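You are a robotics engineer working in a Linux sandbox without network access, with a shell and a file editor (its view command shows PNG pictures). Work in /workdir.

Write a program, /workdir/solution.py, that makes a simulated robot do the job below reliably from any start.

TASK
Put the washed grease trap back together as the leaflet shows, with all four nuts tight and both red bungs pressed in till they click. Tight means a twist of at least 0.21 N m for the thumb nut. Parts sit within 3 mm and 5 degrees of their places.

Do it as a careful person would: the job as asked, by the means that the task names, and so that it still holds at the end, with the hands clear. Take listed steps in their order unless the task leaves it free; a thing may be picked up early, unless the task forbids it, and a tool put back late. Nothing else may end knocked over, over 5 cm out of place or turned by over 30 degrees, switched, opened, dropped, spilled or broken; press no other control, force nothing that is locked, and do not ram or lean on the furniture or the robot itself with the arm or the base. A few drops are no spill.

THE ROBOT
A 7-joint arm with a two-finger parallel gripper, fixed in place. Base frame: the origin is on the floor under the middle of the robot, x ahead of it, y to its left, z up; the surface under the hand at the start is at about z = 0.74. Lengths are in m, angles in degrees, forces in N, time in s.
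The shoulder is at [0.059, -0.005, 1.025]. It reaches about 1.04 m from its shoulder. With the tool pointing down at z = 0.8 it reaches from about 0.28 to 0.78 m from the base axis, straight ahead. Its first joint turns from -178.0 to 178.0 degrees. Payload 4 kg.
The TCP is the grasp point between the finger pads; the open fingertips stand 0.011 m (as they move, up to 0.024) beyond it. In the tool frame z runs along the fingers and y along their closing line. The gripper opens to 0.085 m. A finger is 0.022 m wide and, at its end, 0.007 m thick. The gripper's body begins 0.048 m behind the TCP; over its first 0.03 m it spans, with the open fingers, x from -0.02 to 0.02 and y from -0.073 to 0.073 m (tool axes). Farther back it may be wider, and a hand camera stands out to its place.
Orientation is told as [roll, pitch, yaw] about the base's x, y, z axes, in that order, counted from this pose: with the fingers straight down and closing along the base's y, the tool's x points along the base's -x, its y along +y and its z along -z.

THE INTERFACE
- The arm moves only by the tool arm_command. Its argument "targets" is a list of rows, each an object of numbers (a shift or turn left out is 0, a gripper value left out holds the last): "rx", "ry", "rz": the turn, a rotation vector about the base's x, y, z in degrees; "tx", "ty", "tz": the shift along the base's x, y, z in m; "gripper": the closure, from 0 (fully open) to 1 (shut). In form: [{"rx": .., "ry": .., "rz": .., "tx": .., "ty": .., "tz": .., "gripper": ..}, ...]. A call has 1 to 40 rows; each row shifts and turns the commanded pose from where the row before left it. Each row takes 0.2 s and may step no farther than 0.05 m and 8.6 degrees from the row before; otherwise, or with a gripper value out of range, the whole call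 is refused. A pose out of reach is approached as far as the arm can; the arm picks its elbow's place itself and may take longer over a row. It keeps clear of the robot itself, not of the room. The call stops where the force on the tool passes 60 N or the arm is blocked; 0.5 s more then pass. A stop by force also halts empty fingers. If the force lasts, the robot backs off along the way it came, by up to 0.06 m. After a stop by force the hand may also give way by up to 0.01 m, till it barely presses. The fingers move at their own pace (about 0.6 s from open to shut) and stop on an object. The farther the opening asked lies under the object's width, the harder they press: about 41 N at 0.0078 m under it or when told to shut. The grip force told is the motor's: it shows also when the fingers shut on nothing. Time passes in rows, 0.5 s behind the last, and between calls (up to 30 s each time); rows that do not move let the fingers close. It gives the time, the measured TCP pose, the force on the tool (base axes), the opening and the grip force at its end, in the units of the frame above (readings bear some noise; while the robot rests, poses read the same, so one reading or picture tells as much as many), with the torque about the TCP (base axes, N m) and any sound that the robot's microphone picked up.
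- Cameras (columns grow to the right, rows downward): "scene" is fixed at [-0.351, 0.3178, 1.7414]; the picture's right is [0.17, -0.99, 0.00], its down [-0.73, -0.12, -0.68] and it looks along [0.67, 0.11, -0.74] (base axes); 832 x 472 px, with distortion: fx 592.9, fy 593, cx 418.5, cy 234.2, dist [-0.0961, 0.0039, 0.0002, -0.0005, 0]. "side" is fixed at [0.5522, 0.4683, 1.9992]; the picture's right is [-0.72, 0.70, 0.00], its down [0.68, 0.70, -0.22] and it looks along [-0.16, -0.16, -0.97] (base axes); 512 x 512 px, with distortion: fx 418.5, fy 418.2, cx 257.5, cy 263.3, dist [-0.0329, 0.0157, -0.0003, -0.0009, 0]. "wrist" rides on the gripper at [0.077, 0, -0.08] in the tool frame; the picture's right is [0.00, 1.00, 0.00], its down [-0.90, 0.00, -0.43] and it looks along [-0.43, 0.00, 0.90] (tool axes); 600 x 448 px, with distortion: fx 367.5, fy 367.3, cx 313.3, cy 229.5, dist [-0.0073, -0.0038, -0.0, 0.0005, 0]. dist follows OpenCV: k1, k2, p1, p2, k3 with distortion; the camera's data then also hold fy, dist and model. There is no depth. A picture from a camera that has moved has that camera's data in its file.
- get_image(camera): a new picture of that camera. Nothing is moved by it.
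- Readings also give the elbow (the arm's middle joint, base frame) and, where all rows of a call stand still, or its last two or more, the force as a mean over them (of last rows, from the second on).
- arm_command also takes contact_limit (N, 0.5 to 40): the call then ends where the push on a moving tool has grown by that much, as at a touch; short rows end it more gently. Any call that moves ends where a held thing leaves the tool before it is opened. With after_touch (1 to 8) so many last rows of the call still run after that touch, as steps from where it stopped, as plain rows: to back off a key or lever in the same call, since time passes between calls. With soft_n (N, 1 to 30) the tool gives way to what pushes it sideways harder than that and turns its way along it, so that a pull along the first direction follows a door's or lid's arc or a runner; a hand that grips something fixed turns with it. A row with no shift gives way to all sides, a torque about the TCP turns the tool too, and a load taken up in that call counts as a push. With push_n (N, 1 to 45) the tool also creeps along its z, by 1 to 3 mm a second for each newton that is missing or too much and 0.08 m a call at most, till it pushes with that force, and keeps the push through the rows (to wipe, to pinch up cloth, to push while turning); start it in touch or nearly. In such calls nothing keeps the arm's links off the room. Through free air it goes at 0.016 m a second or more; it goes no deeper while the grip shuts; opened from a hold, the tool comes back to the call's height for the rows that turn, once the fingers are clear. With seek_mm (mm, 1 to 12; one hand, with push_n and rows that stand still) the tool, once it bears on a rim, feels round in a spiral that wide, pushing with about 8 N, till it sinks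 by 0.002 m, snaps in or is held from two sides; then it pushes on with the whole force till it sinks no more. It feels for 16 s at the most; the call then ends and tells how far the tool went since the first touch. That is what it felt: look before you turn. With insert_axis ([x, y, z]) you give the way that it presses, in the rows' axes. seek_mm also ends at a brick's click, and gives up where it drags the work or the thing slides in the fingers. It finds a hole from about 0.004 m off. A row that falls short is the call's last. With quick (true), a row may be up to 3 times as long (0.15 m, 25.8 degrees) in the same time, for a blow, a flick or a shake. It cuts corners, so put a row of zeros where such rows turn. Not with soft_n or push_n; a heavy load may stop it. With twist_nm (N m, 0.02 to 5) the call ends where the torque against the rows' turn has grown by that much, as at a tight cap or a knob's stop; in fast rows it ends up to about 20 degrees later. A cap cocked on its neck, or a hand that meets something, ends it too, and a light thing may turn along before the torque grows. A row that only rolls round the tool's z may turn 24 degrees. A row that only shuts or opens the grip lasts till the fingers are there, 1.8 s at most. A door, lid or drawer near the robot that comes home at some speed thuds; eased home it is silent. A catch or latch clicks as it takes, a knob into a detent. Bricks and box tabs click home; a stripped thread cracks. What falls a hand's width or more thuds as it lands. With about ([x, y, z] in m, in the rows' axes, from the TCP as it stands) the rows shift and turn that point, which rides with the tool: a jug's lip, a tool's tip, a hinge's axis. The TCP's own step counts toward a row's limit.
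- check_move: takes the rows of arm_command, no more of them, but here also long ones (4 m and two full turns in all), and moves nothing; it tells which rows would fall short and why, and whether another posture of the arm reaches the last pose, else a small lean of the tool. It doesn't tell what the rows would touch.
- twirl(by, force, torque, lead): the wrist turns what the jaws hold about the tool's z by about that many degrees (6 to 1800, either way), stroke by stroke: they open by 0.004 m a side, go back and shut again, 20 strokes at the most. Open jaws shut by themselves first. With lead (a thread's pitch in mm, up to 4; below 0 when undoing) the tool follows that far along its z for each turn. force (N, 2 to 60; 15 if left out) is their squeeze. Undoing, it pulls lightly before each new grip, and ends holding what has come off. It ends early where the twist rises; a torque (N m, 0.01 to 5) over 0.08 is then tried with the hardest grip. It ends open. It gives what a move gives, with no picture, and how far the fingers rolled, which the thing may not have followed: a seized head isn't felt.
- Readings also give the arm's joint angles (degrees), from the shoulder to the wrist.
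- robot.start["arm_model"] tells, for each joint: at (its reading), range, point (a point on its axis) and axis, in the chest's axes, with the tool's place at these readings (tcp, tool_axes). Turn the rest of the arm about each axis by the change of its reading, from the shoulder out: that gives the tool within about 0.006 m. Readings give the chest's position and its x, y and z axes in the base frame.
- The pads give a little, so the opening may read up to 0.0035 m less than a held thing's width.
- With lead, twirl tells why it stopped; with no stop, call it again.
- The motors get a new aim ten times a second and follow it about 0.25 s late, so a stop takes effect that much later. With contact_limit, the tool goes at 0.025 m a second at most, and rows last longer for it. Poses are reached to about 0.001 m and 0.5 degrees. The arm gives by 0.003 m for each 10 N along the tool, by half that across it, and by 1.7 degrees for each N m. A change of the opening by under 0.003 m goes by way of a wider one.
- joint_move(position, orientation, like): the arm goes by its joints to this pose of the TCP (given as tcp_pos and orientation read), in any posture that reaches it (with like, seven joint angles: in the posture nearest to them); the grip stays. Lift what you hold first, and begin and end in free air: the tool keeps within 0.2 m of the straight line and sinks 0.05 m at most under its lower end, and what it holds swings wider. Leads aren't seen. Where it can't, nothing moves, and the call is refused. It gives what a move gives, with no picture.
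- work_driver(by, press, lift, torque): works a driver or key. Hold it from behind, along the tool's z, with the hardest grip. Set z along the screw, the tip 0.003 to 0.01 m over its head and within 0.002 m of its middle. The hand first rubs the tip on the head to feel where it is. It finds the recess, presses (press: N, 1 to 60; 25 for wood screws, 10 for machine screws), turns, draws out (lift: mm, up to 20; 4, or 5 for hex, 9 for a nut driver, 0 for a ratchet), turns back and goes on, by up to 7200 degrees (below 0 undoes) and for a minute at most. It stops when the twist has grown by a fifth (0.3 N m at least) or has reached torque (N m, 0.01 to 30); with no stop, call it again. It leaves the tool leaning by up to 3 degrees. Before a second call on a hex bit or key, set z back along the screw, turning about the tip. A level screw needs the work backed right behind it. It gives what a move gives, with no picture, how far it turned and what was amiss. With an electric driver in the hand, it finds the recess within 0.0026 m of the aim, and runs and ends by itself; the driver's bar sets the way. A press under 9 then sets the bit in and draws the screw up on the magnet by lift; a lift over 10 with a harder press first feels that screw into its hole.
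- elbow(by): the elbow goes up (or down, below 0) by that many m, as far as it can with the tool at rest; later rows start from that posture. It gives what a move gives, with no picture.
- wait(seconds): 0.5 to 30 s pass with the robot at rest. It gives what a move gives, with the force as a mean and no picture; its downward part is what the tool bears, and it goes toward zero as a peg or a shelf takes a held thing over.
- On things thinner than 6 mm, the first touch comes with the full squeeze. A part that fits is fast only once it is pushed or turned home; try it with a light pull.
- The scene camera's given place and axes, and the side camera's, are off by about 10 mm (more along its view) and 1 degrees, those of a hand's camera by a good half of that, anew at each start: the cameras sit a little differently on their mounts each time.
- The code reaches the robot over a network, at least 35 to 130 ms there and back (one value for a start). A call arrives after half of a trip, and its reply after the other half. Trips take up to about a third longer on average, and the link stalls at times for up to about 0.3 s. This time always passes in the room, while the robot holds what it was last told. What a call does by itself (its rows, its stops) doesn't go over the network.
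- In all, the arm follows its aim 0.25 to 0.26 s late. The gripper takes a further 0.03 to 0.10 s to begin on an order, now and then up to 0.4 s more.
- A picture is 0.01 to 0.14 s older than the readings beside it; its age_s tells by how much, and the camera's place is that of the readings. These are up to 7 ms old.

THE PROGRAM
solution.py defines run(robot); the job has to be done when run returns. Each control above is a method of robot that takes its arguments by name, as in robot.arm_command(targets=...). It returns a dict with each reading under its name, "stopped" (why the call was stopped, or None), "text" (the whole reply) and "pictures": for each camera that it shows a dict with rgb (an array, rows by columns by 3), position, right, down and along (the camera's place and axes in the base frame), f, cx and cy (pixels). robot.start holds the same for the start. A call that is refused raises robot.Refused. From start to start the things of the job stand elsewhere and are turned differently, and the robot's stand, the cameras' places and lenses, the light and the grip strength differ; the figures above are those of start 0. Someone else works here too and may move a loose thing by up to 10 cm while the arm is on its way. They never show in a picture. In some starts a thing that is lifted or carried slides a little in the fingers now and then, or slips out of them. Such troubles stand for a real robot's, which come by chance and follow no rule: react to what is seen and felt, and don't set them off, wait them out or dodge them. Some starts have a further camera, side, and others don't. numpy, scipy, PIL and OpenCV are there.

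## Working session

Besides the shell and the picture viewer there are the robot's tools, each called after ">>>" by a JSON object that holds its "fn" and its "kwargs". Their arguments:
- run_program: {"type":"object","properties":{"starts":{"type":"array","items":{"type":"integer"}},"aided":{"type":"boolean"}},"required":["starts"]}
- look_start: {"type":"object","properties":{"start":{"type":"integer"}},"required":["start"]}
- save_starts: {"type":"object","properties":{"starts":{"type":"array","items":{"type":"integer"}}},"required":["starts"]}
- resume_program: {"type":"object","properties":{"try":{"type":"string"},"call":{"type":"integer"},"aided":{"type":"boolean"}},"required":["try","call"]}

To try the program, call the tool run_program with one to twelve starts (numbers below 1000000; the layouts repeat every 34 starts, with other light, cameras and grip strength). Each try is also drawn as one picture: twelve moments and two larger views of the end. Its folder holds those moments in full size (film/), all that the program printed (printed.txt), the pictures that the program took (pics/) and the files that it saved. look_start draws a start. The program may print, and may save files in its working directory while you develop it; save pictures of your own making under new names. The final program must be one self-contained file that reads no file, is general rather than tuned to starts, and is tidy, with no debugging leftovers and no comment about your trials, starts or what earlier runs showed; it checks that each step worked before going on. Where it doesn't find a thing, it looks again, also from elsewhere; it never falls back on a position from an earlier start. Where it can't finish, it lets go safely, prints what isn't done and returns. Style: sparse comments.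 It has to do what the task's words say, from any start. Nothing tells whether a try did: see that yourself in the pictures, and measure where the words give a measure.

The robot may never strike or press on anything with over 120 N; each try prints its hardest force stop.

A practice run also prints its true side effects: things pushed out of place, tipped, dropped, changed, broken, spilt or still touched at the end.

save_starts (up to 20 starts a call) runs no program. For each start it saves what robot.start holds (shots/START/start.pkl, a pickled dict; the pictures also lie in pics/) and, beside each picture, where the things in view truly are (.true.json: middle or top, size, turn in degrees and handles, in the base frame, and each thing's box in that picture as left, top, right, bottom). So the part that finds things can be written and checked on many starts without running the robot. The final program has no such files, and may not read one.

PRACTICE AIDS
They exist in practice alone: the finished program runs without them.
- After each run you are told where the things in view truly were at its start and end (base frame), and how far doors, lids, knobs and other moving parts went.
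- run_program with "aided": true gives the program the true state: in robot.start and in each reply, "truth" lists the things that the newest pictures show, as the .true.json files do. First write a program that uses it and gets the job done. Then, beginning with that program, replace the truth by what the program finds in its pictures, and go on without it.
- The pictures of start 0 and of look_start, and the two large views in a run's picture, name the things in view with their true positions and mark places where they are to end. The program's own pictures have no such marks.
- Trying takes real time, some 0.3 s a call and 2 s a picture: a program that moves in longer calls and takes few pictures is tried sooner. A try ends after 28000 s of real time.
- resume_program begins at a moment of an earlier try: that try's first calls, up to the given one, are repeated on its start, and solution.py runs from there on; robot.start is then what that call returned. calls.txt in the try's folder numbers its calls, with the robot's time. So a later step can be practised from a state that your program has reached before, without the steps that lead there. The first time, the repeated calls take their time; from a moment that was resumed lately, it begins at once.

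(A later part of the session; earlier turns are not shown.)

```bash
cd /workdir; cat src/c_vision.py src/d_arm.py
```

```text
# ---------------------------------------------------------------- the hand's outline (tool axes)

def tip_length(gap):
    return np.interp(gap, [0.0, 0.017, 0.030, 0.042, 0.064, 0.085], [0.024, 0.024, 0.0235, 0.0223, 0.018, 0.011])


def finger_outline(gap):
    """Cross-sections of one finger from tip to knuckle: half width, inner y, outer y and z."""
    half, tip = gap / 2, tip_length(gap)
    return [(0.011, half, half + 0.0075, tip), (0.011, half, half + 0.009, tip - 0.012),
            (0.014, half, half + 0.015, tip - 0.02), (0.014, half, half + 0.02, tip - 0.037),
            (0.02, half, half + 0.032, tip - 0.047), (0.02, 0.01, 0.07, -0.062)]


# ---------------------------------------------------------------- pictures

CUBE = grid(*[(-1, 1)] * 3)


def ramp(value, none, full):
    return np.clip((value - none) / (full - none), 0, 1)


def colour_match(name, rgb):
    hue, vivid, bright = cv2.cvtColor(rgb[None].astype(np.float32), cv2.COLOR_RGB2HSV)[0].T

    def tint(middle, width, least):
        return ramp(np.abs(wrap(hue - middle)), width + 8, width) * ramp(vivid, least / 2, least)

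    plain = ramp(vivid, 0.32, 0.2)
    return {"red": tint(0, 12, 0.24), "orange": tint(26, 9, 0.5),
            "brass": np.maximum(tint(48, 16, 0.2), 0.8 * ramp(bright, 235, 250) * (hue > 40) * (hue < 300)),
            "yellow": tint(52, 14, 0.5), "blue": tint(210, 22, 0.4), "black": ramp(bright, 90, 60),
            "dark": ramp(bright, 170, 130) * plain, "pale": ramp(bright, 70, 110) * plain, "grey": plain,
            "green": tint(125, 35, 0.2), "slate": ramp(bright, 235, 205) * plain}[name]


class Camera:
    """How the hand camera differs from its data sheet."""

    def __init__(self):
        self.offset = np.eye(4)
        self.white = np.ones(3)

    def balance(self, views):
        rgb = np.vstack([view.rgb[::8, ::8].reshape(-1, 3) for view in views])
        rgb = rgb[(rgb.min(1) > 0.65 * rgb.max(1)) & (rgb.min(1) > 80) & (rgb.max(1) < 225)]
        self.white = np.median(rgb / rgb.mean(1, keepdims=True), axis=0)


class View:
    def __init__(self, picture, camera, tool, gap):
        self.lens = np.array([[picture["f"], 0, picture["cx"]],
                              [0, picture.get("fy", picture["f"]), picture["cy"]], [0, 0, 1]])
        rgb = np.asarray(picture["rgb"], np.float32)
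        self.size = rgb.shape[1::-1]
        maps = cv2.initUndistortRectifyMap(self.lens, np.asarray(picture.get("dist", np.zeros(5)), float), None,
                                           self.lens, self.size, cv2.CV_32FC1)
        rgb = cv2.remap(rgb, *maps, cv2.INTER_CUBIC, borderMode=cv2.BORDER_REPLICATE)
        self.rgb = cv2.GaussianBlur(rgb, (0, 0), 0.6).clip(0, 255)
        self.given = shift(picture["position"])
        axes = np.c_[picture["right"], picture["down"], picture["along"]]
        self.given[:3, :3] = Rotation.from_matrix(axes).as_matrix()
        self.camera, self.tool, self.gap = camera, tool, gap
        self.mask_fingers()

    @property
    def pose(self):
        return self.given @ self.camera.offset

    def pixels(self, points):
        rays = apply(inverse(self.pose), points) @ self.lens.T
        return rays[..., :2] / np.maximum(rays[..., 2:], 1e-3)

    def mask_fingers(self, margin=4):
        free = np.pad(np.ones((self.size[1] - 2, self.size[0] - 2), np.uint8), 1)
        sections = [grid((-x, x), (inner, outer), [z]) for x, inner, outer, z in finger_outline(self.gap)]
        for side, pair in itertools.product((-1, 1), zip(sections, sections[1:])):
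            corners = self.pixels(apply(self.tool, np.vstack(pair) * (1, side, 1)))
            cv2.fillConvexPoly(free, cv2.convexHull(corners.round().astype(np.int32)), 0)
        self.free = cv2.erode(free, np.ones((2 * margin + 1,) * 2))

    def shows(self, points, things):
        seen = sample(self.free, self.pixels(points)[None], cv2.INTER_NEAREST)[0] > 0
        for thing in things:
            if seen.any() and len(thing.shape.solids):
                seen[seen] = ~thing.hides(points[seen], self.pose[:3, 3])
        return seen

    def unhidden(self, things, height):
        """The part of the picture in which the things do not hide the level at a height."""
        free, back = self.free.copy(), inverse(self.pose)
        for thing in things:
            for solid in thing.shape.solids[thing.spans()[1] > height + MM]:
                corners = np.maximum(apply(thing.pose, solid[:3] + CUBE * solid[3:6]), (-9, -9, height))
                if apply(back, corners)[:, 2].min() > 0.02:
                    cv2.fillConvexPoly(free, cv2.convexHull(self.pixels(corners).round().astype(np.int32)), 0)
        return free

    def outline(self, thing):
        """Edge points and tangents of a thing as seen from here, and which of them face the camera."""
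        edges, axes = thing.shape.edges, thing.pose[:3, :3]
        sight = unit(apply(inverse(thing.pose), self.pose[:3, 3]) - edges[:, :3])
        points = edges[:, :3] + edges[:, 12:] * unit(np.cross(edges[:, 3:6], sight))
        facing = np.maximum((edges[:, 6:9] * sight).sum(1), (edges[:, 9:12] * sight).sum(1)) >= 0
        return apply(thing.pose, points), edges[:, 3:6] @ axes.T, facing

    def visible_edges(self, thing, others):
        points, _, facing = self.outline(thing)
        return facing & self.shows(points, [thing, *others])

    def skin_colours(self, thing, others):
        skin = thing.shape.skin
        points = apply(thing.pose, skin[:, :3])
        facing = (skin[:, 3:] @ thing.pose[:3, :3].T * unit(self.pose[:3, 3] - points)).sum(1) > 0.2
        rgb = sample(self.rgb, self.pixels(points)[None])[0] / self.camera.white
        return rgb[facing & self.shows(points, [thing, *others])]

    def flatten(self, image, plane, size):
        """The image as it would lie on a plane whose pose is scaled to one unit per pixel."""
        homography = self.lens @ (inverse(self.pose) @ plane)[:3, [0, 1, 3]]
        return cv2.warpPerspective(image, homography, size, flags=cv2.INTER_LINEAR | cv2.WARP_INVERSE_MAP)


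def sample(image, pixels, method=cv2.INTER_LINEAR):
    return cv2.remap(image, np.clip(pixels, -9, 9999).astype(np.float32), None, method)


# ---------------------------------------------------------------- fitting shapes to edges

class Match:
    """The edges that pictures show across a thing's outline, and how the outline moves with pose and camera."""

    def __init__(self, sights, reach):
        parts = [self.across(*sight, reach) for sight in sights]
        self.offsets, self.strengths, self.by_pose, self.by_camera, self.slack = map(np.concatenate, zip(*parts))

    @staticmethod
    def across(thing, view, chosen, reach):
        points, tangents, _ = view.outline(thing)
        points, tangents, camera = points[chosen], tangents[chosen], view.pose
        pixels = view.pixels(points)
        along = unit(view.pixels(points + tangents * 1e-4) - pixels)
        normal = along[:, ::-1] * (-1, 1)
        steps = np.arange(-reach - 1, reach + 1.1, 0.5)
        path = pixels[:, None] + normal[:, None] * steps[:, None]
        left, middle, right = (sample(view.rgb, path + along[:, None] * d, cv2.INTER_CUBIC) for d in (-1.2, 0, 1.2))
        mean = (left + middle + right) / 3
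        slope = norm(mean[:, 2:] - mean[:, :-2])
        before, here, after = slope[:, :-2], slope[:, 1:-1], slope[:, 2:]
        peak = (here > before) & (here >= after) & (here > norm(right - left)[:, 2:-2] * 0.8)
        peak &= sample(view.free, path[:, 2:-2], cv2.INTER_NEAREST) > 0
        offsets = steps[2:-2] + peak * 0.25 * (before - after) / np.minimum(before - 2 * here + after, -1e-6)
        strengths = peak * here ** 2 / (here ** 2 + (3 + 0.025 * mean[:, 2:-2].mean(2)) ** 2)

        local = apply(inverse(camera), points)
        scale = view.lens[0, 0] / local[:, 2:]
        pull = scale * np.c_[normal, -(normal * local[:, :2]).sum(1) / local[:, 2]]
        world = pull @ camera[:3, :3].T
        by_pose = np.c_[world, np.radians(np.cross(points, world))]
        by_camera = -np.c_[pull, np.radians(np.cross(local, pull))]
        return offsets, strengths, by_pose, by_camera, np.maximum(0.7, scale * 0.4 * MM)

    def likeness(self, moved, blur):
        misses = self.offsets - moved[:, None]
        return self.strengths * np.exp(-0.5 * (misses / np.maximum(blur, self.slack)) ** 2)

    def solve(self, slopes, prior, blurs):
        """The step, in units of the prior's spread, that lays the outline on the edges."""
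        step = np.zeros(len(prior))
        for blur in blurs:
            likeness = self.likeness(slopes @ step, blur)
            total = likeness.sum(1) + 1e-9
            weights = 0.3 * total / (total + 0.15) / np.maximum(blur, self.slack[:, 0]) ** 2
            targets = (likeness * self.offsets).sum(1) / total
            step = np.linalg.solve((slopes.T * weights) @ slopes + np.eye(len(step)),
                                   slopes.T @ (weights * targets) - prior)
        return step

    def support(self):
        return self.likeness(np.zeros(len(self.offsets)), 1.0).max(1).sum() / (len(self.offsets) + 5)


def freedom(point, shifts, turns=(0, 0, 0), axes=np.eye(3)):
    """Likely motions of a thing (mm along and degrees about axes through a point), as twists in columns."""
    moves = [np.r_[axis * size * MM, 0, 0, 0] for axis, size in zip(axes.T, shifts) if size]
    moves += [np.r_[np.cross(point, np.radians(axis * size)), axis * size] for axis, size in zip(axes.T, turns) if size]
    return np.array(moves).T


def twisted(pose, twist):
    place = pose[:3, 3]
    return shift(twist[:3] + np.cross(np.radians(twist[3:]), place)) @ swing(place, twist[3:]) @ pose


def sights_of(thing, views, others):
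    sights = [(thing, view, view.visible_edges(thing, others)) for view in views]
    return [sight for sight in sights if sight[2].sum() >= 8]


def fit(thing, views, moves, others=(), reaches=(5, 3)):
    """Returns a copy of the thing moved onto the edges in the views, and the share of its outline that they show."""
    thing = Thing(thing.shape, thing.pose)
    sights = sights_of(thing, views, others)
    if not sights:
        return thing, 0.0
    gone = np.zeros(moves.shape[1])
    for reach in reaches:
        match = Match(sights, reach)
        step = match.solve(match.by_pose @ moves, gone, reach * np.array([0.5, 0.4, 0.3, 0.3, 0.2, 0.2]))
        thing.pose = twisted(thing.pose, moves @ step)
        gone += step
    return thing, Match(sights, 3).support()


def support(thing, views, others=()):
    sights = sights_of(thing, views, others)
    return Match(sights, 3).support() if sights else 0.0


def traced(thing, view):
    """A shape made of those edges of the thing that the view shows, just where it shows them."""
    shape = Shape("trace")
    for sight in sights_of(thing, [view], ()):
        points, tangents, _ = (column[sight[2]] for column in view.outline(thing))
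        match = Match([sight], 3)
        likeness, pull = match.likeness(np.zeros(len(points)), 1.5), match.by_pose[:, :3]
        offsets = np.take_along_axis(match.offsets, likeness.argmax(1)[:, None], 1)
        points = apply(inverse(thing.pose), points + pull * offsets / norm(pull)[:, None] ** 2)
        clear = likeness.max(1) > 0.4
        shape.add_edges(points[clear] / MM, tangents[clear] @ thing.pose[:3, :3], 0 * Z, 0 * Z)
    return shape


def colour_share(thing, views, others=(), unseen=0.0):
    if thing.shape.colour is None:
        return 1.0
    rgb = np.vstack([view.skin_colours(thing, others) for view in views])
    return colour_match(thing.shape.colour, rgb).mean() if len(rgb) else unseen


def calibrate(tank, views):
    """Fits the tank's pose and the camera's seat on the hand to the tank's and the open fingertips' edges."""
    camera, blend = views[0].camera, copy.copy(views[0])
    blend.rgb, blend.free = np.mean([view.rgb for view in views], axis=0), np.ones_like(blend.free)
    tips = (Thing(FINGERTIPS, blend.tool), blend, np.full(len(FINGERTIPS.edges), True))
    tank = Thing(tank.shape, tank.pose)
    moves = freedom(tank.place, (10, 10, 0.3), (0, 0, 3))
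    spread = np.array([5 * MM, 5 * MM, 7 * MM, 0.7, 0.7, 0.7])
    gone = np.zeros(10)
    for reach in (24, 16, 10, 6, 6, 4, 3, 3):
        sights = sights_of(tank, views, ())
        if not sights:
            return tank, 0.0
        match = Match(sights + [tips] * (reach < 10), reach)
        match.by_pose[sum(sight[2].sum() for sight in sights):] = 0
        slopes = np.c_[match.by_pose @ moves, match.by_camera * spread]
        step = match.solve(slopes, gone, reach * np.array([0.5, 0.5, 0.4, 0.4, 0.3, 0.3, 0.25, 0.2]))
        tank.pose = twisted(tank.pose, moves @ step[:4])
        camera.offset = camera.offset @ shift((step[4:] * spread)[:3]) @ turn((step[4:] * spread)[3:])
        gone += step
    return tank, support(tank, views)


# ---------------------------------------------------------------- searching for shapes

class Sweep:
    """Searches a patch of the table for outlines that all views agree on at one height."""

    def __init__(self, views, patch, half, cell=1.5 * MM, coarse=1, screens=()):
        self.views, self.cell, self.coarse, self.screens, self.fields = views, cell, coarse, screens, {}
        self.corner = patch @ shift((-half[0], -half[1], 0))
        self.size = tuple(int(2 * h / cell / coarse) * coarse for h in half)

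    def field(self, height):
        """Edge directions as doubled angles, so that both polarities add up and clutter cancels."""
        key = round(height / MM)
        if key not in self.fields:
            plane = self.corner @ shift(Z * height) @ np.diag([self.cell, self.cell, 1, 1])
            total, count = np.zeros((*self.size[::-1], 2), np.float32), np.float32(0.7)
            for view in self.views:
                flat = view.flatten(np.log(view.rgb + 60), plane, self.size)
                free = view.flatten(view.unhidden(self.screens, plane[2, 3]), plane, self.size)
                dx, dy = cv2.Scharr(flat, -1, 1, 0), cv2.Scharr(flat, -1, 0, 1)
                xx, yy, xy = (cv2.transform(a * b, np.ones((1, 3))) for a, b in ((dx, dx), (dy, dy), (dx, dy)))
                weight = free / (xx + yy + 1.0)
                total += cv2.merge([(xx - yy) * weight, 2 * xy * weight])
                count = count + free
            field = total / count[..., None]
            if self.coarse > 1:
                field = cv2.GaussianBlur(field, (0, 0), 0.8 * self.coarse)[::self.coarse, ::self.coarse]
            self.fields[key] = cv2.split(field)
        return self.fields[key]

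    def response(self, level, points, tangents, radius):
        spots, cells = points + radius * (1 + 1j), np.arange(2 * radius + 1)
        columns, rows = (ramp(np.abs(cells - values[:, None]), 1, 0) for values in (spots.real, spots.imag))
        kernel = (rows.T * -tangents ** 2) @ columns
        return sum(cv2.filter2D(layer, -1, part.astype(np.float32), borderType=cv2.BORDER_CONSTANT)
< truncated lines 300-304 >
..., period = shape.edges, self.cell * self.coarse, shape.period
        tangents = edges[:, 3:6] @ rest[:3, :3].T
        points = apply(rest, edges[:, :3]) + edges[:, 12:] * unit(np.cross(tangents, Z))
        levels = np.full(len(points), shape.level + rest[2, 3])
        used = (np.abs(points[:, 2] - levels) < 3 * MM) & (np.abs(tangents[:, 2]) < 0.3)
        if slant(rest) > 1:
            levels, period = np.round(points[:, 2] / (4 * MM)) * 4 * MM, 360 * (slant(rest) < 179)
            used = (np.abs(tangents[:, 2]) < 0.7) & ~Thing(shape, rest).hides(points, Z)
        points, tangents, levels = points[used] @ (1, 1j, 0) / cell, tangents[used] @ (1, 1j, 0), levels[used]
        radius = int(np.abs(points).max()) + 2
        if yaws is None:
            yaws = np.arange(0, period, period / 2 / radius) if period else [0]
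        top, top_yaw = -1, 0
        for yaw in yaws:
            spin = np.exp(1j * np.radians(yaw))
            score = sum(self.response(level, points[levels == level] * spin, tangents[levels == level] * spin, radius)
                        for level in np.unique(levels)) / len(points)
            top, top_yaw = np.maximum(top, score), np.where(score > top, yaw, top_yaw)
        rows, columns = np.nonzero((top >= cv2.dilate(top, np.ones((7, 7)))) & (top > 0.05))
        order = np.argsort(-top[rows, columns])[:count]
        return [self.corner @ stand(c * cell, r * cell, 0, top_yaw[r, c]) @ rest
                for r, c in zip(rows[order], columns[order])]

    def find(self, shape, rests, others, count=1, yaws=None, weight=lambda thing: 1.0):
        """Up to count things of a shape, each with the trust it earns, the best first."""
        found = []
        for rest in rests:
            for pose in self.best(shape, rest, 5 + 2 * count, yaws):
                thing = Thing(shape, pose)
                vacant = all(other.distance(thing.middle) > 0 for other in others if other.shape is not TANK)
                if (vacant or shape in TRAYS) and colour_share(thing, self.views, others) > 0.25:
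                    thing, _ = fit(thing, self.views, leeway(thing), others)
                    found.append((thing, trust(thing, self.views, others) * weight(thing)))
        kept = []
        for thing, score in sorted(found, key=second, reverse=True):
            if all(norm(thing.middle - other.middle) > 0.016 for other, _ in kept):
                kept.append((thing, score))
        return kept[:count]


def leeway(thing, size=1.0):
    rock = {LID: (2, 2), ORANGE: (0, 2), BLUE: (0, 2), BLACK: (0, 2)}.get(thing.shape, (0, 0))
    if 5 < slant(thing.pose) < 175:
        return size * freedom(thing.middle, (3, 3, 2), (8, 8, 8))
    return size * freedom(thing.place, (3, 3, 2), (*rock, 2 * bool(thing.shape.period)), thing.pose[:3, :3])


def trust(thing, views, others=()):
    return support(thing, views, others) * (0.4 + 0.6 * colour_share(thing, views, others))


# ---------------------------------------------------------------- reach and clearance

UPPER_ARM, FOREARM, HAND = 0.421, 0.314, 0.3095
NEAREST, FARTHEST, CRAMPED = 0.25, 0.731, 0.2
WIDE = 0.085
SIDE_STIFFNESS = 3000


def hand_balls(gap):
    """The gripper, its camera and the wrist as balls: x, y, z in tool axes and a radius."""
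    half, tip = gap / 2, tip_length(gap)
    finger = [(x, half + 0.0037, tip - z, 0.004) for x in (-0.0075, 0, 0.0075) for z in (0.0035, 0.009, 0.016, 0.027)]
    finger += [(x, half + y, tip - 0.0013, 0.0015) for x in (-0.0097, 0.0097) for y in (0.0013, 0.0057)]
    finger += [(0, half + 0.008, tip - 0.015, 0.006), (0, half + 0.01, tip - 0.028, 0.009)]
    for x in (-0.01, 0.01):
        joint, knuckle = np.array([x, half + 0.023, tip - 0.051, 0.01]), np.array([x, 0.058, -0.076, 0.013])
        finger += [(x, half + 0.009, tip - 0.045, 0.0095), (x, 0.045, -0.09, 0.016), *np.linspace(joint, knuckle, 4)]
    body = [(*point, 0.014) for point in circle(8) * 0.026 - Z * 0.078]
    body += [(0, 0, -0.104, 0.04), *[(0, 0, z, 0.048) for z in np.arange(-0.145, -0.34, -0.035)]]
    body += [(0.083, 0, -0.088, 0.028), (0.06, 0, -0.115, 0.03), (0.05, 0, -0.2, 0.03)]
    body += [(-0.05, y, z, 0.014) for y in (-0.008, 0.008) for z in (-0.094, -0.107, -0.12)]
    body += [(0.055, y, -0.165, 0.03) for y in (-0.025, 0.025)]
    return np.vstack([finger, np.array(finger) * (1, -1, 1, 1), body])


def clearance(poses, balls, things, enough=0.03):
    """For each tool pose, the room between its balls and whatever rises above the lowest of them."""
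    poses = np.asarray(poses)
    points = np.einsum("nij,bj->nbi", poses[:, :3, :3], balls[:, :3]) + poses[:, None, :3, 3]
    radii = np.broadcast_to(balls[:, 3], points.shape[:2])
    lowest = (points[..., 2] - radii).min()
    room = np.full(radii.shape, enough)
    for thing in things:
        near = norm(points - thing.place) < thing.shape.extent + radii + enough
        if near.any():
            room[near] = np.minimum(room[near], thing.distance(points[near], lowest) - radii[near])
    return room.min(1)


def drawn_back(poses, height):
    """Tool poses lifted by a height without any move across the pads."""
    across, moved = poses[..., :3, 1], poses.copy()
    way = Z - across * across[..., 2:]
    moved[..., :3, 3] += way / np.maximum(way[..., 2:], 0.5) * height
    return moved


def lean_and_spin(pose):
    axis = np.cross(-Z, pose[:3, 2])
    lean = unit(axis) * np.degrees(np.arctan2(norm(axis), -pose[2, 2]))
    return lean, heading((turn(-lean) @ pose @ FINGERS_DOWN)[:, 0])


# ---------------------------------------------------------------- the arm

class Arm:
    def __init__(self, robot):
        self.robot, self.camera, self.heard = robot, Camera(), ""
        joints = robot.start["arm_model"]["point"]
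        self.shoulder = np.add(robot.start["chest position"], [*joints[0][:2], joints[1][2]])
        self.note(robot.start)
        self.aim, self.asked_gap, self.facing = self.pose, self.gap, heading(self.wrist(self.pose))
        self.unload()

    def unload(self):
        self.load, self.foot, self.least_gap = np.zeros((0, 4)), np.zeros(3), -1.0

    def note(self, reading):
        self.reading, self.gap = reading, reading["finger_gap"]
        pose = shift(reading["tcp_pos"])
        pose[:3, :3] = Rotation.from_euler("xyz", reading["orientation"], degrees=True).as_matrix()
        self.pose = pose @ FINGERS_DOWN
        self.force = np.array(reading.get("mean force", reading["wrist_force"]))
        self.heard += "".join(line for line in reading.get("text", "").splitlines() if line.startswith("heard"))

    def call(self, control, **arguments):
        try:
            return getattr(self.robot, control)(**arguments)
        except self.robot.Refused as refusal:
            self.aim = self.pose
            raise Failed(f"the robot refused {control} ({refusal})") from refusal

    def wrist(self, poses):
        return poses[..., :3, 3] - HAND * poses[..., :3, 2] - self.shoulder

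    def posture(self, poses):
        """Stretch of the arm, bend of the wrist and angle of the last joint, with the elbow up."""
        wrist, across, along = self.wrist(poses), poses[..., :3, 1], poses[..., :3, 2]
        stretch, out = norm(wrist), unit(wrist)
        cosine = np.clip((stretch ** 2 + FOREARM ** 2 - UPPER_ARM ** 2) / (2 * stretch * FOREARM), -1, 1)[..., None]
        left = unit(np.cross(Z, out))
        forearm = out * cosine - np.cross(out, left) * np.sqrt(1 - cosine ** 2)
        hinge = unit(np.cross(along, forearm))
        bend = np.arccos(np.clip((forearm * along).sum(-1), -1, 1)) * np.sign(0.3 - (hinge * left).sum(-1))
        roll = np.arctan2((np.cross(across, hinge) * along).sum(-1), (hinge * across).sum(-1))
        return stretch, np.degrees(bend), np.degrees(roll)

    def strain(self, poses, slack=0.0):
        """How near each pose takes the arm to its limits; infinite beyond them."""
        stretch, bend, roll = self.posture(np.asarray(poses))
        ahead = apply(turn(-Z * self.facing), self.wrist(np.asarray(poses)))
        cosine = np.clip((stretch ** 2 + UPPER_ARM ** 2 - FOREARM ** 2) / (2 * stretch * UPPER_ARM), -1, 1)
        upper_arm = np.degrees(np.arccos(ahead[..., 2] / stretch) - np.arccos(cosine))
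        within = (stretch > NEAREST) & (stretch < FARTHEST + slack) & (bend > 15) & (bend < 110) & (np.abs(roll) < 172)
        within &= (norm(ahead[..., :2]) > CRAMPED) & (ahead[..., 0] > 0.03)
        strain = (roll / 140) ** 2 + 3 * (ramp(stretch, 0.7, 0.735) + ramp(stretch, 0.29, 0.25) + ramp(bend, 25, 15)
                                          + ramp(np.abs(roll), 150, 172) + ramp(upper_arm, 16, 6))
        return np.where(within, strain, np.inf)

    def leaned(self, pose):
        """The pose, leaned about the foot of what is held by the few degrees that bring it within reach."""
        axis, pivot = unit(np.cross(self.wrist(pose), Z)), apply(pose, self.foot)
        for angle in np.arange(0, 8.1, 0.25):
            trial = swing(pivot, axis * angle) @ pose
            if norm(self.wrist(trial)) < FARTHEST + 0.5 * MM:
                break
        return trial

    def drawn_in(self, pose):
        """The pose, shifted level toward or away from the shoulder until the arm can stretch to it."""
        wrist = self.wrist(pose)
        level = np.sqrt(max(np.clip(norm(wrist), NEAREST, FARTHEST) ** 2 - wrist[2] ** 2, CRAMPED ** 2))
        return shift(np.r_[unit(wrist[:2]) * level - wrist[:2], 0]) @ pose

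    def blend(self, start, end):
        """Closely spaced poses from start to end that turn the way the last joint allows."""
        (lean, spin), (end_lean, end_spin) = lean_and_spin(start), lean_and_spin(end)
        rolls = [self.posture(pose)[2] for pose in (start, end)]
        for index, pose in enumerate((start, end)):
            if norm(turn_between(pose, self.aim)) < 1:
                rolls[index] = self.reading["joint angles"][6] + wrap(rolls[index] - self.reading["joint angles"][6])
        rough = rolls[1] - rolls[0] + wrap(heading(self.wrist(end)) - heading(self.wrist(start)))
        by, move = rough + wrap(end_spin - spin - rough), end[:3, 3] - start[:3, 3]
        count = int(max(norm(move) / 0.025, np.hypot(by, norm(end_lean - lean)) / 7.5)) + 1
        return [self.drawn_in(shift(start[:3, 3] + move * t) @ turn(lean + (end_lean - lean) * t)
                              @ turn(Z * (spin + by * t)) @ FINGERS_DOWN) for t in np.arange(1, count + 1) / count]

    def follow(self, poses, gap=None, rest=0, step=0.03, **limits):
        """Goes through the poses; returns why it stopped early, or None."""
        start, rows = self.aim, []
        for pose in map(self.leaned, poses):
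            change = np.r_[pose[:3, 3] - self.aim[:3, 3], turn_between(self.aim, pose)]
            count = int(max(norm(change[:3]) / step, norm(change[3:]) / 8.4)) + 1
            rows += [dict(zip(("tx", "ty", "tz", "rx", "ry", "rz"), (change / count).tolist()))] * count
            start, self.aim = self.aim, pose
        rows += [{}] * rest
        if gap is not None and abs(gap - self.asked_gap) > 3.1 * MM:
            rows = [{**(rows or [{}])[0], "gripper": float(np.clip(1 - gap / WIDE, 0, 1))}] + rows[1:]
            self.asked_gap = gap
        for begin in range(0, len(rows), 40):
            self.note(self.call("arm_command", targets=rows[begin:begin + 40], **limits))
            trace(self, rows[begin:begin + 40], limits)  #DBG
            stop, text = self.reading["stopped"], self.reading["text"]
            if "now the measured" in text or "push_n" in limits:
                self.aim = self.pose
            elif stop:
                line = self.aim[:3, 3] - start[:3, 3]
                share = (self.pose[:3, 3] - start[:3, 3]) @ line / (line @ line + 1e-12)
                twist = turn_between(start, self.aim) * np.clip(share, 0, 1)
                self.aim = shift(line * share) @ swing(start[:3, 3], twist) @ start
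                self.trim(0)
            elif "out of reach" in text:
                far = norm((self.pose - self.aim)[:3, 3]) > 4 * MM or norm(turn_between(self.pose, self.aim)) > 3
                stop, self.aim = "it fell short" if far else None, self.pose
            if self.gap < self.least_gap:
                raise Slipped("it slipped out of the fingers")
            if stop:
                return stop
        if rest >= 2 and norm(self.force[:2]) < 1.5:
            self.trim(0.5)
        return None

    def trim(self, share):
        """Moves the kept idea of the commanded pose toward the measured one."""
        foot = apply(self.aim, self.foot)
        miss, twist = apply(self.pose, self.foot) - foot, turn_between(self.aim, self.pose)
        if norm(miss) > 4 * MM or norm(twist) > 2:
            self.aim = self.pose
        else:
            self.aim = shift(miss * share) @ swing(foot, twist * share / 2) @ self.aim

    def feel(self, pose, limit=5, rest=1):
        """Goes to a pose gently; true if something is touched on the way."""
        return bool(self.follow([pose], rest=rest, contact_limit=limit))

    def settle(self, pose):
        """Goes to a pose gently and works off the joints' play; true if something is touched."""
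        for _ in range(5):
            if self.feel(pose, 4, 2):
                return True
            miss = apply(self.pose, self.foot) - apply(pose, self.foot)
            if norm(miss[:2]) < 0.45 * MM or norm(self.force[:2]) > 1.5:
                break
            self.trim(0.5)
        return False

    def relax(self):
        """Gives way to a sideways push until it is gone."""
        for _ in range(5):
            self.rest()
            if norm(self.force[:2]) < 1.5:
                break
            self.follow([shift(self.force * (1, 1, 0) / SIDE_STIFFNESS) @ self.aim])

    def set_gap(self, gap):
        self.follow([], gap)

    def rest(self):
        self.note(self.call("wait", seconds=0.5))

    def raise_elbow(self):
        if abs(self.reading["joint angles"][2]) > 45:
            self.note(self.call("elbow", by=0.3))
            self.trim(0.5)
        if abs(self.reading["joint angles"][2]) > 80:
            self.unwind()

    def unwind(self):
        """Brings the arm by its joints into a plain posture high over the table."""
        self.follow([self.drawn_in(raised(self.aim, max(0.0, 1.15 - self.aim[2, 3])))])
        if self.pose[2, 3] > 1.05:
            home = apply(stand(*self.shoulder[:2], 1.15, self.facing), X * 0.42)
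            self.note(self.call("joint_move", position=home.tolist(), orientation=[0, 0, float(wrap(self.facing + 180))],
                                like=[float(self.facing), 10, 0, 80, 0, 90, 0]))
            log("NOTE unwound", self.reading["joint angles"])  #DBG
            self.aim = self.pose

    def look(self):
        view = View(self.call("get_image", camera="wrist")["pictures"]["wrist"], self.camera, self.pose, self.gap)
        keep(self, view)  #DBG
        return view
```

```bash
cd /workdir; cat src/e_scene.py
```

```text
# ---------------------------------------------------------------- what stands where

PARTS = {LID: 1, BASKET: 1, ORANGE: 1, BLUE: 1, BLACK: 1, BELL: 1, CARTRIDGE: 1, STANDPIPE: 1, BUNG: 2, NUT: 4, COLLAR: 4}
SIGHT = unit(np.array([-0.33, 0, 0.94]))
FAIR, SURE = 0.52, 0.62
UPRIGHT, FLAT, ANYHOW = (0,), (0, 90, 180), (0, 25, 55, 90, 125, 155, 180)


class Scene:
    def __init__(self, arm):
        self.arm = arm
        self.bench = self.tank = self.last_view = None
        self.fixtures, self.loose, self.mounted = [], [], []

    def things(self, *but):
        known = [self.tank, *self.fixtures, *self.loose, *self.mounted]
        return [thing for thing in known if thing and thing not in but]

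    def screens(self):
        return [thing for thing in self.things() if thing.spans()[1].max() > TABLE + 0.08]

    def top(self):
        return next((thing for thing in self.mounted if thing.shape is LID), self.tank)

    def look(self):
        self.last_view = self.arm.look()
        return self.last_view

    # ------------------------------------------------------------ getting about

    def routes(self, goal):
        start = self.arm.aim
        yield [start, goal]
        for detour, rise in itertools.product((False, True), (0.03, 0.06, 0.1, 0.15, 0.2, 0.26, 0.33, 0.4)):
            level = min(start[2, 3], goal[2, 3]) + rise
            ends = [self.arm.drawn_in(raised(pose, max(0.0, level - pose[2, 3]))) for pose in (start, goal)]
            if detour:
                hub = shift([*apply(self.bench.pose, X * 0.15)[:2], level])
                ends.insert(1, hub @ tool_axes(heading(hub[:3, 3] - self.arm.shoulder) + 180))
            yield [start, *ends, goal]

    def route(self, goal, gap):
        """The first way that keeps well clear of everything, or else the clearest that does not touch."""
        balls = np.vstack([hand_balls(gap), hand_balls(self.arm.gap), self.arm.load])
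        best, most = None, 5 * MM
        for corners in self.routes(goal):
            path = [pose for a, b in zip(corners, corners[1:]) if not np.allclose(a, b)
                    for pose in (*self.arm.blend(a, b), b)] or [goal]
            bend = self.arm.posture(np.array(path))[1]
            if bend.min() > 8 and bend.max() < 114:
                between = [shift((b[:3, 3] - a[:3, 3]) / 2) @ a for a, b in zip([self.arm.aim, *path], path)]
                room = clearance([self.arm.aim, *between, *path], balls, self.things())
                if room.min() >= min(0.016, room[0], room[-1]) - 2 * MM:
                    return path
                if room.min() > most:
                    best, most = path, room.min()
        return best

    def travel(self, goal, gap=None):
        arm = self.arm
        arm.raise_elbow()
        for attempt in range(3):
            path = self.route(arm.leaned(goal), arm.gap if gap is None else gap)
            if path is None:
                raise Failed("there is no clear way")
            stop = arm.follow(path, gap, rest=2)
            if not stop:
                return
            if attempt or "force" not in stop:
                arm.unwind()
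        raise Failed(f"the arm was stopped ({stop})")

    # ------------------------------------------------------------ choosing views

    def viewpoint(self, target, distance, yaw, tilt):
        mount = inverse(self.last_view.tool) @ self.last_view.pose
        return shift(target) @ tool_axes(yaw, tilt) @ shift(-SIGHT * distance - mount[:3, 3])

    def sightings(self, tool, points, screens):
        """Which points the camera would see from a tool pose, and from which directions."""
        view = self.last_view
        eye = (tool @ inverse(view.tool) @ view.pose)[:3, 3]
        seen = view.shows(apply(view.tool @ inverse(tool), points), ())
        for thing in screens:
            if seen.any():
                seen[seen] = ~thing.hides(points[seen], eye)
        return seen * ramp(norm(eye - points), 0.75, 0.3) * unit(eye - points)[:, 2], unit(eye - points)

    def explore(self, points, views, distance=0.3):
        """Adds the view that shows most of the points that the views so far show poorly."""
        screens = self.screens()
        past = [self.sightings(view.tool, points, screens) for view in views]
        need = np.prod([np.ones(len(points))] + [1 - 0.75 * worth for worth, _ in past], axis=0)
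        targets, left = [need @ points / need.sum()], need.copy()
        for _ in range(4 if np.ptp(points, axis=0).max() > 0.1 else 0):
            targets.append(points[left.argmax()])
            left *= ramp(norm(points - targets[-1]), 0.05, 0.2)
        poses = np.array([self.viewpoint(target, distance + back, yaw, tilt) for target in targets
                          for back, yaw, tilt in grid((0, 0.1), range(0, 360, 30), (-45, -25, -5, 15))])
        poses = poses[self.arm.strain(poses) < 2.5]
        if len(poses):
            poses = poses[clearance(poses, np.vstack([hand_balls(WIDE), self.arm.load]), self.things()) > 0.02]

        def gain(pose):
            worth, sight = self.sightings(pose, points, screens)
            for old_worth, old_sight in past:
                worth = worth * np.where(old_worth > 0, ramp(norm(sight - old_sight), -0.05, 0.35), 1)
            return worth @ need * (1 - norm(turn_between(self.arm.aim, pose)) / 600)

        for pose in sorted((pose for pose in poses if pose[2, 3] > TABLE + 0.15), key=gain, reverse=True)[:6]:
            try:
                self.travel(pose, None if len(self.arm.load) else WIDE)
            except Failed:
                continue
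            views.append(self.look())
            return

    # ------------------------------------------------------------ the first survey

    def table_bearing(self):
        """Where the green trays lie, as seen from the shoulder."""
        view = View(self.arm.robot.start["pictures"]["scene"], Camera(), self.arm.pose, self.arm.gap)
        rgb = view.rgb + 4
        green = (rgb[..., 1] > 1.15 * np.maximum(rgb[..., 0], rgb[..., 2])) & (rgb[..., 1] > 45)
        rows, columns = np.nonzero(cv2.erode(green.astype(np.uint8), np.ones((3, 3))))
        rays = np.c_[columns, rows, np.ones(len(rows))] @ (view.pose[:3, :3] @ np.linalg.inv(view.lens)).T
        spots = view.pose[:3, 3] + rays * (TABLE - view.pose[2, 3]) / rays[:, 2:] - self.arm.shoulder
        spots = spots[norm(spots) < 1.1]
        if len(spots) < 200:
            return heading(self.arm.pose[:3, 3] - self.arm.shoulder)
        return np.percentile(heading(spots.T), [3, 97]).mean()

    def overview(self, bearing):
        stops = [(-30, 60), (0, 60), (30, 60), (30, 300), (0, 300), (-30, 300)]
        self.arm.follow([raised(self.arm.aim, max(0.0, 1.15 - self.arm.aim[2, 3]))], WIDE)
        views = []
        for side, yaw in stops[::-1 if self.arm.reading["joint angles"][6] > 0 else 1]:
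            self.travel(stand(*self.arm.shoulder[:2], 1.19, bearing + side) @ shift(X * 0.42) @ tool_axes(yaw))
            views.append(self.look())
        return views

    def circle_tank(self):
        target, views = apply(self.tank.pose, Z * RIM * MM), []
        stops = [(315, 10), (215, -40), (180, -45), (145, -40), (45, 10)]
        for yaw, tilt in stops[::1 if self.arm.reading["joint angles"][6] > 0 else -1]:
            yaw += heading(target - self.arm.shoulder)
            poses = [self.viewpoint(target, 0.33, yaw, tilt + more) for more in sorted(range(-24, 25, 4), key=abs)]
            pose = next((pose for pose in poses if self.arm.strain(pose) < 2.5), poses[0])
            self.travel(self.arm.drawn_in(raised(pose, max(0.0, 1.05 - pose[2, 3]))), WIDE)
            views.append(self.look())
        return views

    def find_tank(self, sweep):
        tanks = [Thing(TANK, pose) for pose in sweep.best(TANK, np.eye(4), 3)]
        tanks = [tank for tank in tanks if colour_share(tank, sweep.views) > 0.3]
        if not tanks:
            raise Failed("the tank is not to be seen")
        return tanks[0]

    def gauge(self, views):
        """Settles the camera's seat, the tank's pose and which end of the tank is which."""
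        camera, trials = self.arm.camera, []
        for slide in (0, -0.028, 0.028):
            camera.offset = np.eye(4)
            trials.append((*calibrate(Thing(TANK, self.tank.pose @ shift(X * slide)), views), camera.offset))
        self.tank, score, camera.offset = max(trials, key=second)
        for view in views:
            view.mask_fingers()
        ends = [support(Thing(FITTINGS, self.tank.pose @ turn(Z * yaw)), views, [self.tank]) for yaw in (0, 180)]
        log("gauge", score, ends, self.tank.place, camera.offset[:3, 3] / MM)  #DBG
        self.tank.pose = self.tank.pose @ turn(Z * 180 * np.argmax(ends))
        return score > 0.55 and max(ends) > 0.4

    def find_leaflet(self, views):
        sweep, found = Sweep(views, self.bench.pose @ shift(X * 0.62), (0.2, 0.45), 2 * MM, 2), []
        for height in LEAFLET_RULES[1:]:
            rule = apply(LEAFLET_LEAN, X * height * MM)
            for pose in sweep.best(RULE, shift(Z * rule[2]), 2, range(-30, 31)):
                face = Sweep(views, pose @ shift(-rule) @ LEAFLET_LEAN, (0.3, 0.4), 2 * MM, 2)
                found += face.find(LEAFLET, [np.eye(4)], [self.tank], 1, [0])
        log("leaflet", [score for _, score in found])  #DBG
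        return [thing for thing, _ in sorted(found, key=second, reverse=True)[:1]]

    def find_trays(self, views):
        """Finds the three trays: the best candidates, one of each size, that do not overlap."""
        sweep = Sweep(views, self.bench.pose @ shift(X * 0.3), (0.36, 0.66), 2 * MM, 2, self.things(self.bench))
        found = [[[]] + [[pair] for pair in sweep.find(shape, [np.eye(4)], self.things(), 6) if pair[1] > 0.3]
                 for shape in TRAYS]

        def worth(pairs):
            apart = all(norm(a.place - b.place) > 0.15 for (a, _), (b, _) in itertools.combinations(pairs, 2))
            return apart * sum(score for _, score in pairs)

        for tray, score in max((sum(choice, []) for choice in itertools.product(*found)), key=worth):
            log("tray", TRAYS.index(tray.shape), tray.place, score)  #DBG
            self.fixtures.append(Thing(tray.shape, raised(tray.pose, self.tank.place[2] - tray.place[2])))

    def survey(self):
        bearing = self.arm.facing = self.table_bearing()
        views = self.overview(bearing)
        self.arm.camera.balance(views)
        for _ in range(3):
            for view in views:
                view.mask_fingers(25)
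            sweep = Sweep(views, stand(0, 0, TABLE, bearing) @ shift(X * 0.5), (0.55, 0.85), 2.5 * MM, 2)
            benches = [fit(Thing(BENCH, pose), views, freedom(pose[:3, 3], (10, 10, 0), Z), reaches=(16, 10, 6))
                       for pose in sweep.best(BENCH, np.eye(4), 3, range(-25, 26))]
            if not benches:
                raise Failed("the table is not to be seen")
            self.bench, self.tank = benches[0][0], self.find_tank(sweep)
            self.fixtures = [self.bench]
            views += self.circle_tank()
            for view in views:
                view.mask_fingers(25)
            if self.gauge(views):
                break
        else:
            raise Failed("the tank could not be measured")
        benches = [fit(bench, views, freedom(bench.place, (10, 10, 0), Z), [self.tank], (10, 5, 3)) for bench, _ in benches]
        self.bench.pose = max(benches, key=second)[0].pose
        log("bench", [score for _, score in benches], self.bench.place, heading(self.bench.pose[:, 0]))  #DBG
        self.arm.facing = heading(self.bench.pose[:, 0])
        self.fixtures += self.find_leaflet(views)
        self.take_stock(PARTS, views, UPRIGHT)
        self.find_trays(views)

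    # ------------------------------------------------------------ finding the parts

    def trays(self):
        return [thing for thing in self.fixtures if thing.shape in TRAYS]

    def floors(self):
        """What loose parts may lie on, and how high that is over the table."""
        inside = RIM + 3 if self.top().shape is LID else 7
        return [(self.top(), inside * MM), *((tray, 4 * MM) for tray in self.trays())]

    def floor_under(self, point):
        table = self.tank.place[2]
        return table + max([0] + [height for thing, height in self.floors() if table + height < point[2]
                                  and thing.distance(np.r_[point[:2], table + height - 1.5 * MM]) < 0])

    def missing(self, shape):
        return PARTS[shape] - sum(thing.shape is shape for thing in self.loose + self.mounted)

    def spot_parts(self, shapes, views, patch, half, angles, least=FAIR, perches=()):
        """Notes the missing parts that the views show, tipped by one of the angles, on a floor or a perch."""
        heights = {0, *(height for _, height in self.floors())}

        def footing(thing):
            if angles is UPRIGHT or thing.shape.period:
                return 1.0
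            floors = [self.floor_under(thing.middle), *(perch[2] for perch in perches if norm(perch - thing.place) < 0.01)]
            flat = abs(wrap(slant(thing.pose), 90)) < 6
            return ramp(np.abs(np.subtract(floors, thing.bottom)).min(), 5 * MM, 1.3 * MM) * (1.0 if flat else 0.9)

        for big in (True, False):
            sweep = Sweep(views, patch, half, 2 * MM, 2) if big else Sweep(views, patch, half, screens=self.screens())
            for shape in (shape for shape in shapes if bool(shape.period) == big and self.missing(shape)):
                if big or angles is UPRIGHT:
                    rests = [shift(Z * floor * MM) for floor in ((16, 10) if shape is LID else (4,) if big else (0, 4))]
                else:
                    rests = [raised(resting(shape, angle), height) for angle in angles for height in heights
                             if angle <= 90 or shape not in (STANDPIPE, COLLAR)]
                rests += [shift(Z * (perch[2] - TABLE)) for perch in perches]
                for thing, score in sweep.find(shape, rests, self.things(), self.missing(shape), weight=footing):
                    log("spot", shape.name, thing.middle, slant(thing.pose), score, thing)  #DBG
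                    if score > least:
                        self.loose.append(thing)

    def take_stock(self, shapes, views, angles):
        """Looks over the whole table, into ever more corners, until no part of these shapes is missing."""
        cells = apply(self.bench.pose, grid(np.arange(0.01, 0.62, 0.03), np.arange(-0.57, 0.58, 0.03), [0.012]))
        cells = cells[norm(cells - self.arm.shoulder) < 0.98]
        for thing in self.things(*self.trays()):
            cells = cells[thing.distance(cells) > 0.008]
        for _ in range(14):
            if views:
                self.spot_parts(shapes, views, self.bench.pose @ shift(X * 0.32), (0.38, 0.66), angles)
            if not any(map(self.missing, shapes)):
                return
            self.explore(cells, views)

    def find_again(self, thing, perches=()):
        """Forgets where a part was and looks for it, first near by."""
        log("find again", thing.shape.name)  #DBG
        self.loose = [other for other in self.loose if other is not thing]
        shape, patch, views = thing.shape, shift([*thing.middle[:2], TABLE]), []
        cells = apply(patch, np.vstack([circle(3) * 0.01, circle(8) * 0.04, circle(8) * 0.1]))
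        cells[:, 2] = [self.floor_under(cell + Z) + 0.015 for cell in cells]
        lost, half = self.missing(shape), [0.15 + shape.extent] * 2
        for count in range(6):
            self.explore(cells, views, 0.24 + shape.extent / 2)
            if len(views) > 1:
                self.review(views)
                self.spot_parts([shape], views, patch, half, FLAT if count < 3 else ANYHOW, SURE if count < 4 else FAIR, perches)
                self.spot_parts([other for other in PARTS if other is not shape], views, patch, (0.3, 0.3), UPRIGHT, SURE)
                if self.missing(shape) < lost:
                    return
        self.take_stock([shape], views, FLAT)

    def track_trays(self, views, reaches):
        for tray in self.trays():
            others = self.things(tray)
            seen, score = fit(tray, views, freedom(tray.place, (3, 3, 0), Z), others, reaches)
            if score > max(0.5, support(tray, views, others) + 0.03):
                log("tray moved", (seen.place - tray.place) / MM, score)  #DBG
                tray.pose = seen.pose

    def review(self, views):
        """Brings the trays and the small loose parts up to date, forgetting those that are plainly gone."""
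        for reaches in ((40, 24, 12, 6, 3), (8, 4, 3)):
            self.track_trays(views, reaches)
        for thing in list(self.loose):
            near = [view for view in views if norm(view.pose[:3, 3] - thing.middle) < 0.45]
            if not thing.shape.period and len(sights_of(thing, near, self.things(thing))) > 1:
                seen, score = fit(thing, near, freedom(thing.place, (3, 3, 0)), self.things(thing), (8, 4))
                thing.pose = seen.pose
                if score < 0.33:
                    log("NOTE gone", thing.shape.name, thing.place, score)  #DBG
                    self.loose.remove(thing)

    def refine(self, thing, views):
        """The thing as the views show it, standing on what is under it, or None if it is no longer there."""
        others, level = self.things(thing), np.delete(leeway(thing), 2, axis=1)
        seen, _ = fit(thing, views, leeway(thing) if thing.shape.period else level, others, (8, 4))
        drop = seen.bottom - self.floor_under(seen.middle)
        if thing.shape is not LID and abs(drop) < 3 * MM:
            seen, _ = fit(Thing(seen.shape, raised(seen.pose, -drop)), views, level, others)
        score = support(seen, views[-1:], others) * (0.4 + 0.6 * colour_share(seen, views, others, 0.8))
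        log("refine", thing.shape.name, (seen.place - thing.place) / MM, slant(seen.pose), score, seen)  #DBG
        return seen if score > (0.4 if len(views) == 1 else 0.3) else None

    def confirm(self, thing, views, needed=1):
        """Whether a part sits at its pose, as judged from at least so many views."""
        for _ in range(4):
            seen, score = fit(thing, views, leeway(thing, 0.4), self.things())
            score *= 0.4 + 0.6 * colour_share(seen, views, self.things(), 0.8)
            log("CHECK", thing.shape.name, (seen.place - thing.place) / MM, slant(seen.pose), score, seen)  #DBG
            if len(views) >= needed and score > 0.4 and norm(seen.place - thing.place) < 2.8 * MM and slant(seen.pose) < 4:
                return True
            self.explore(apply(thing.pose, thing.shape.edges[::4, :3]), views, 0.2 + thing.shape.extent)
        return False

    def move_tank(self, change):
        for thing in (self.tank, *self.mounted):
            thing.pose = change @ thing.pose

    def track_tank(self, views, screens=(), reaches=(8, 4, 3)):
        """Follows the tank if the views show that it has shifted; false if they do not show it where it was."""
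        top = self.top()
        others = [*self.things(top), *screens]
        seen, score = fit(top, views, freedom(top.place, (2, 2, 0), (0, 0, 0.7)), others, reaches)
        change = seen.pose @ inverse(top.pose)
        studs = apply(self.tank.pose, np.c_[STUDS, np.zeros(4)] * MM)
        moved = norm(apply(change, studs) - studs).max()
        log("track", (seen.place - top.place)[:2] / MM, moved / MM, score, support(top, views, others))  #DBG
        if score > 0.45 and moved > 1.3 * MM and score > support(top, views, others) + 0.04:
            self.move_tank(change)
        return score > 0.45

    def find_tank_again(self):
        top, views = self.top(), []
        rim = apply(self.tank.pose, grid((-0.2, 0, 0.2), (-0.1, 0.1), [RIM * MM]))
        for count in range(6):
            self.explore(rim, views, 0.33)
            if count and views:
                sweep = Sweep(views, top.pose, (0.33, 0.3), 2 * MM, 2)
                fits = [fit(Thing(top.shape, pose), views, freedom(pose[:3, 3], (4, 4, 0), 2 * Z), (), (8, 4, 3))
                        for pose in [top.pose, *sweep.best(top.shape, np.eye(4), 3, range(-60, 61, 2))]]
                seen, score = max(fits, key=second)
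                log("tank again", (seen.place - top.place) / MM, [pair[1] for pair in fits])  #DBG
                if score > 0.64 - 0.04 * count:
                    return self.move_tank(seen.pose @ inverse(top.pose))
        raise Failed("the tank is not to be seen")
```

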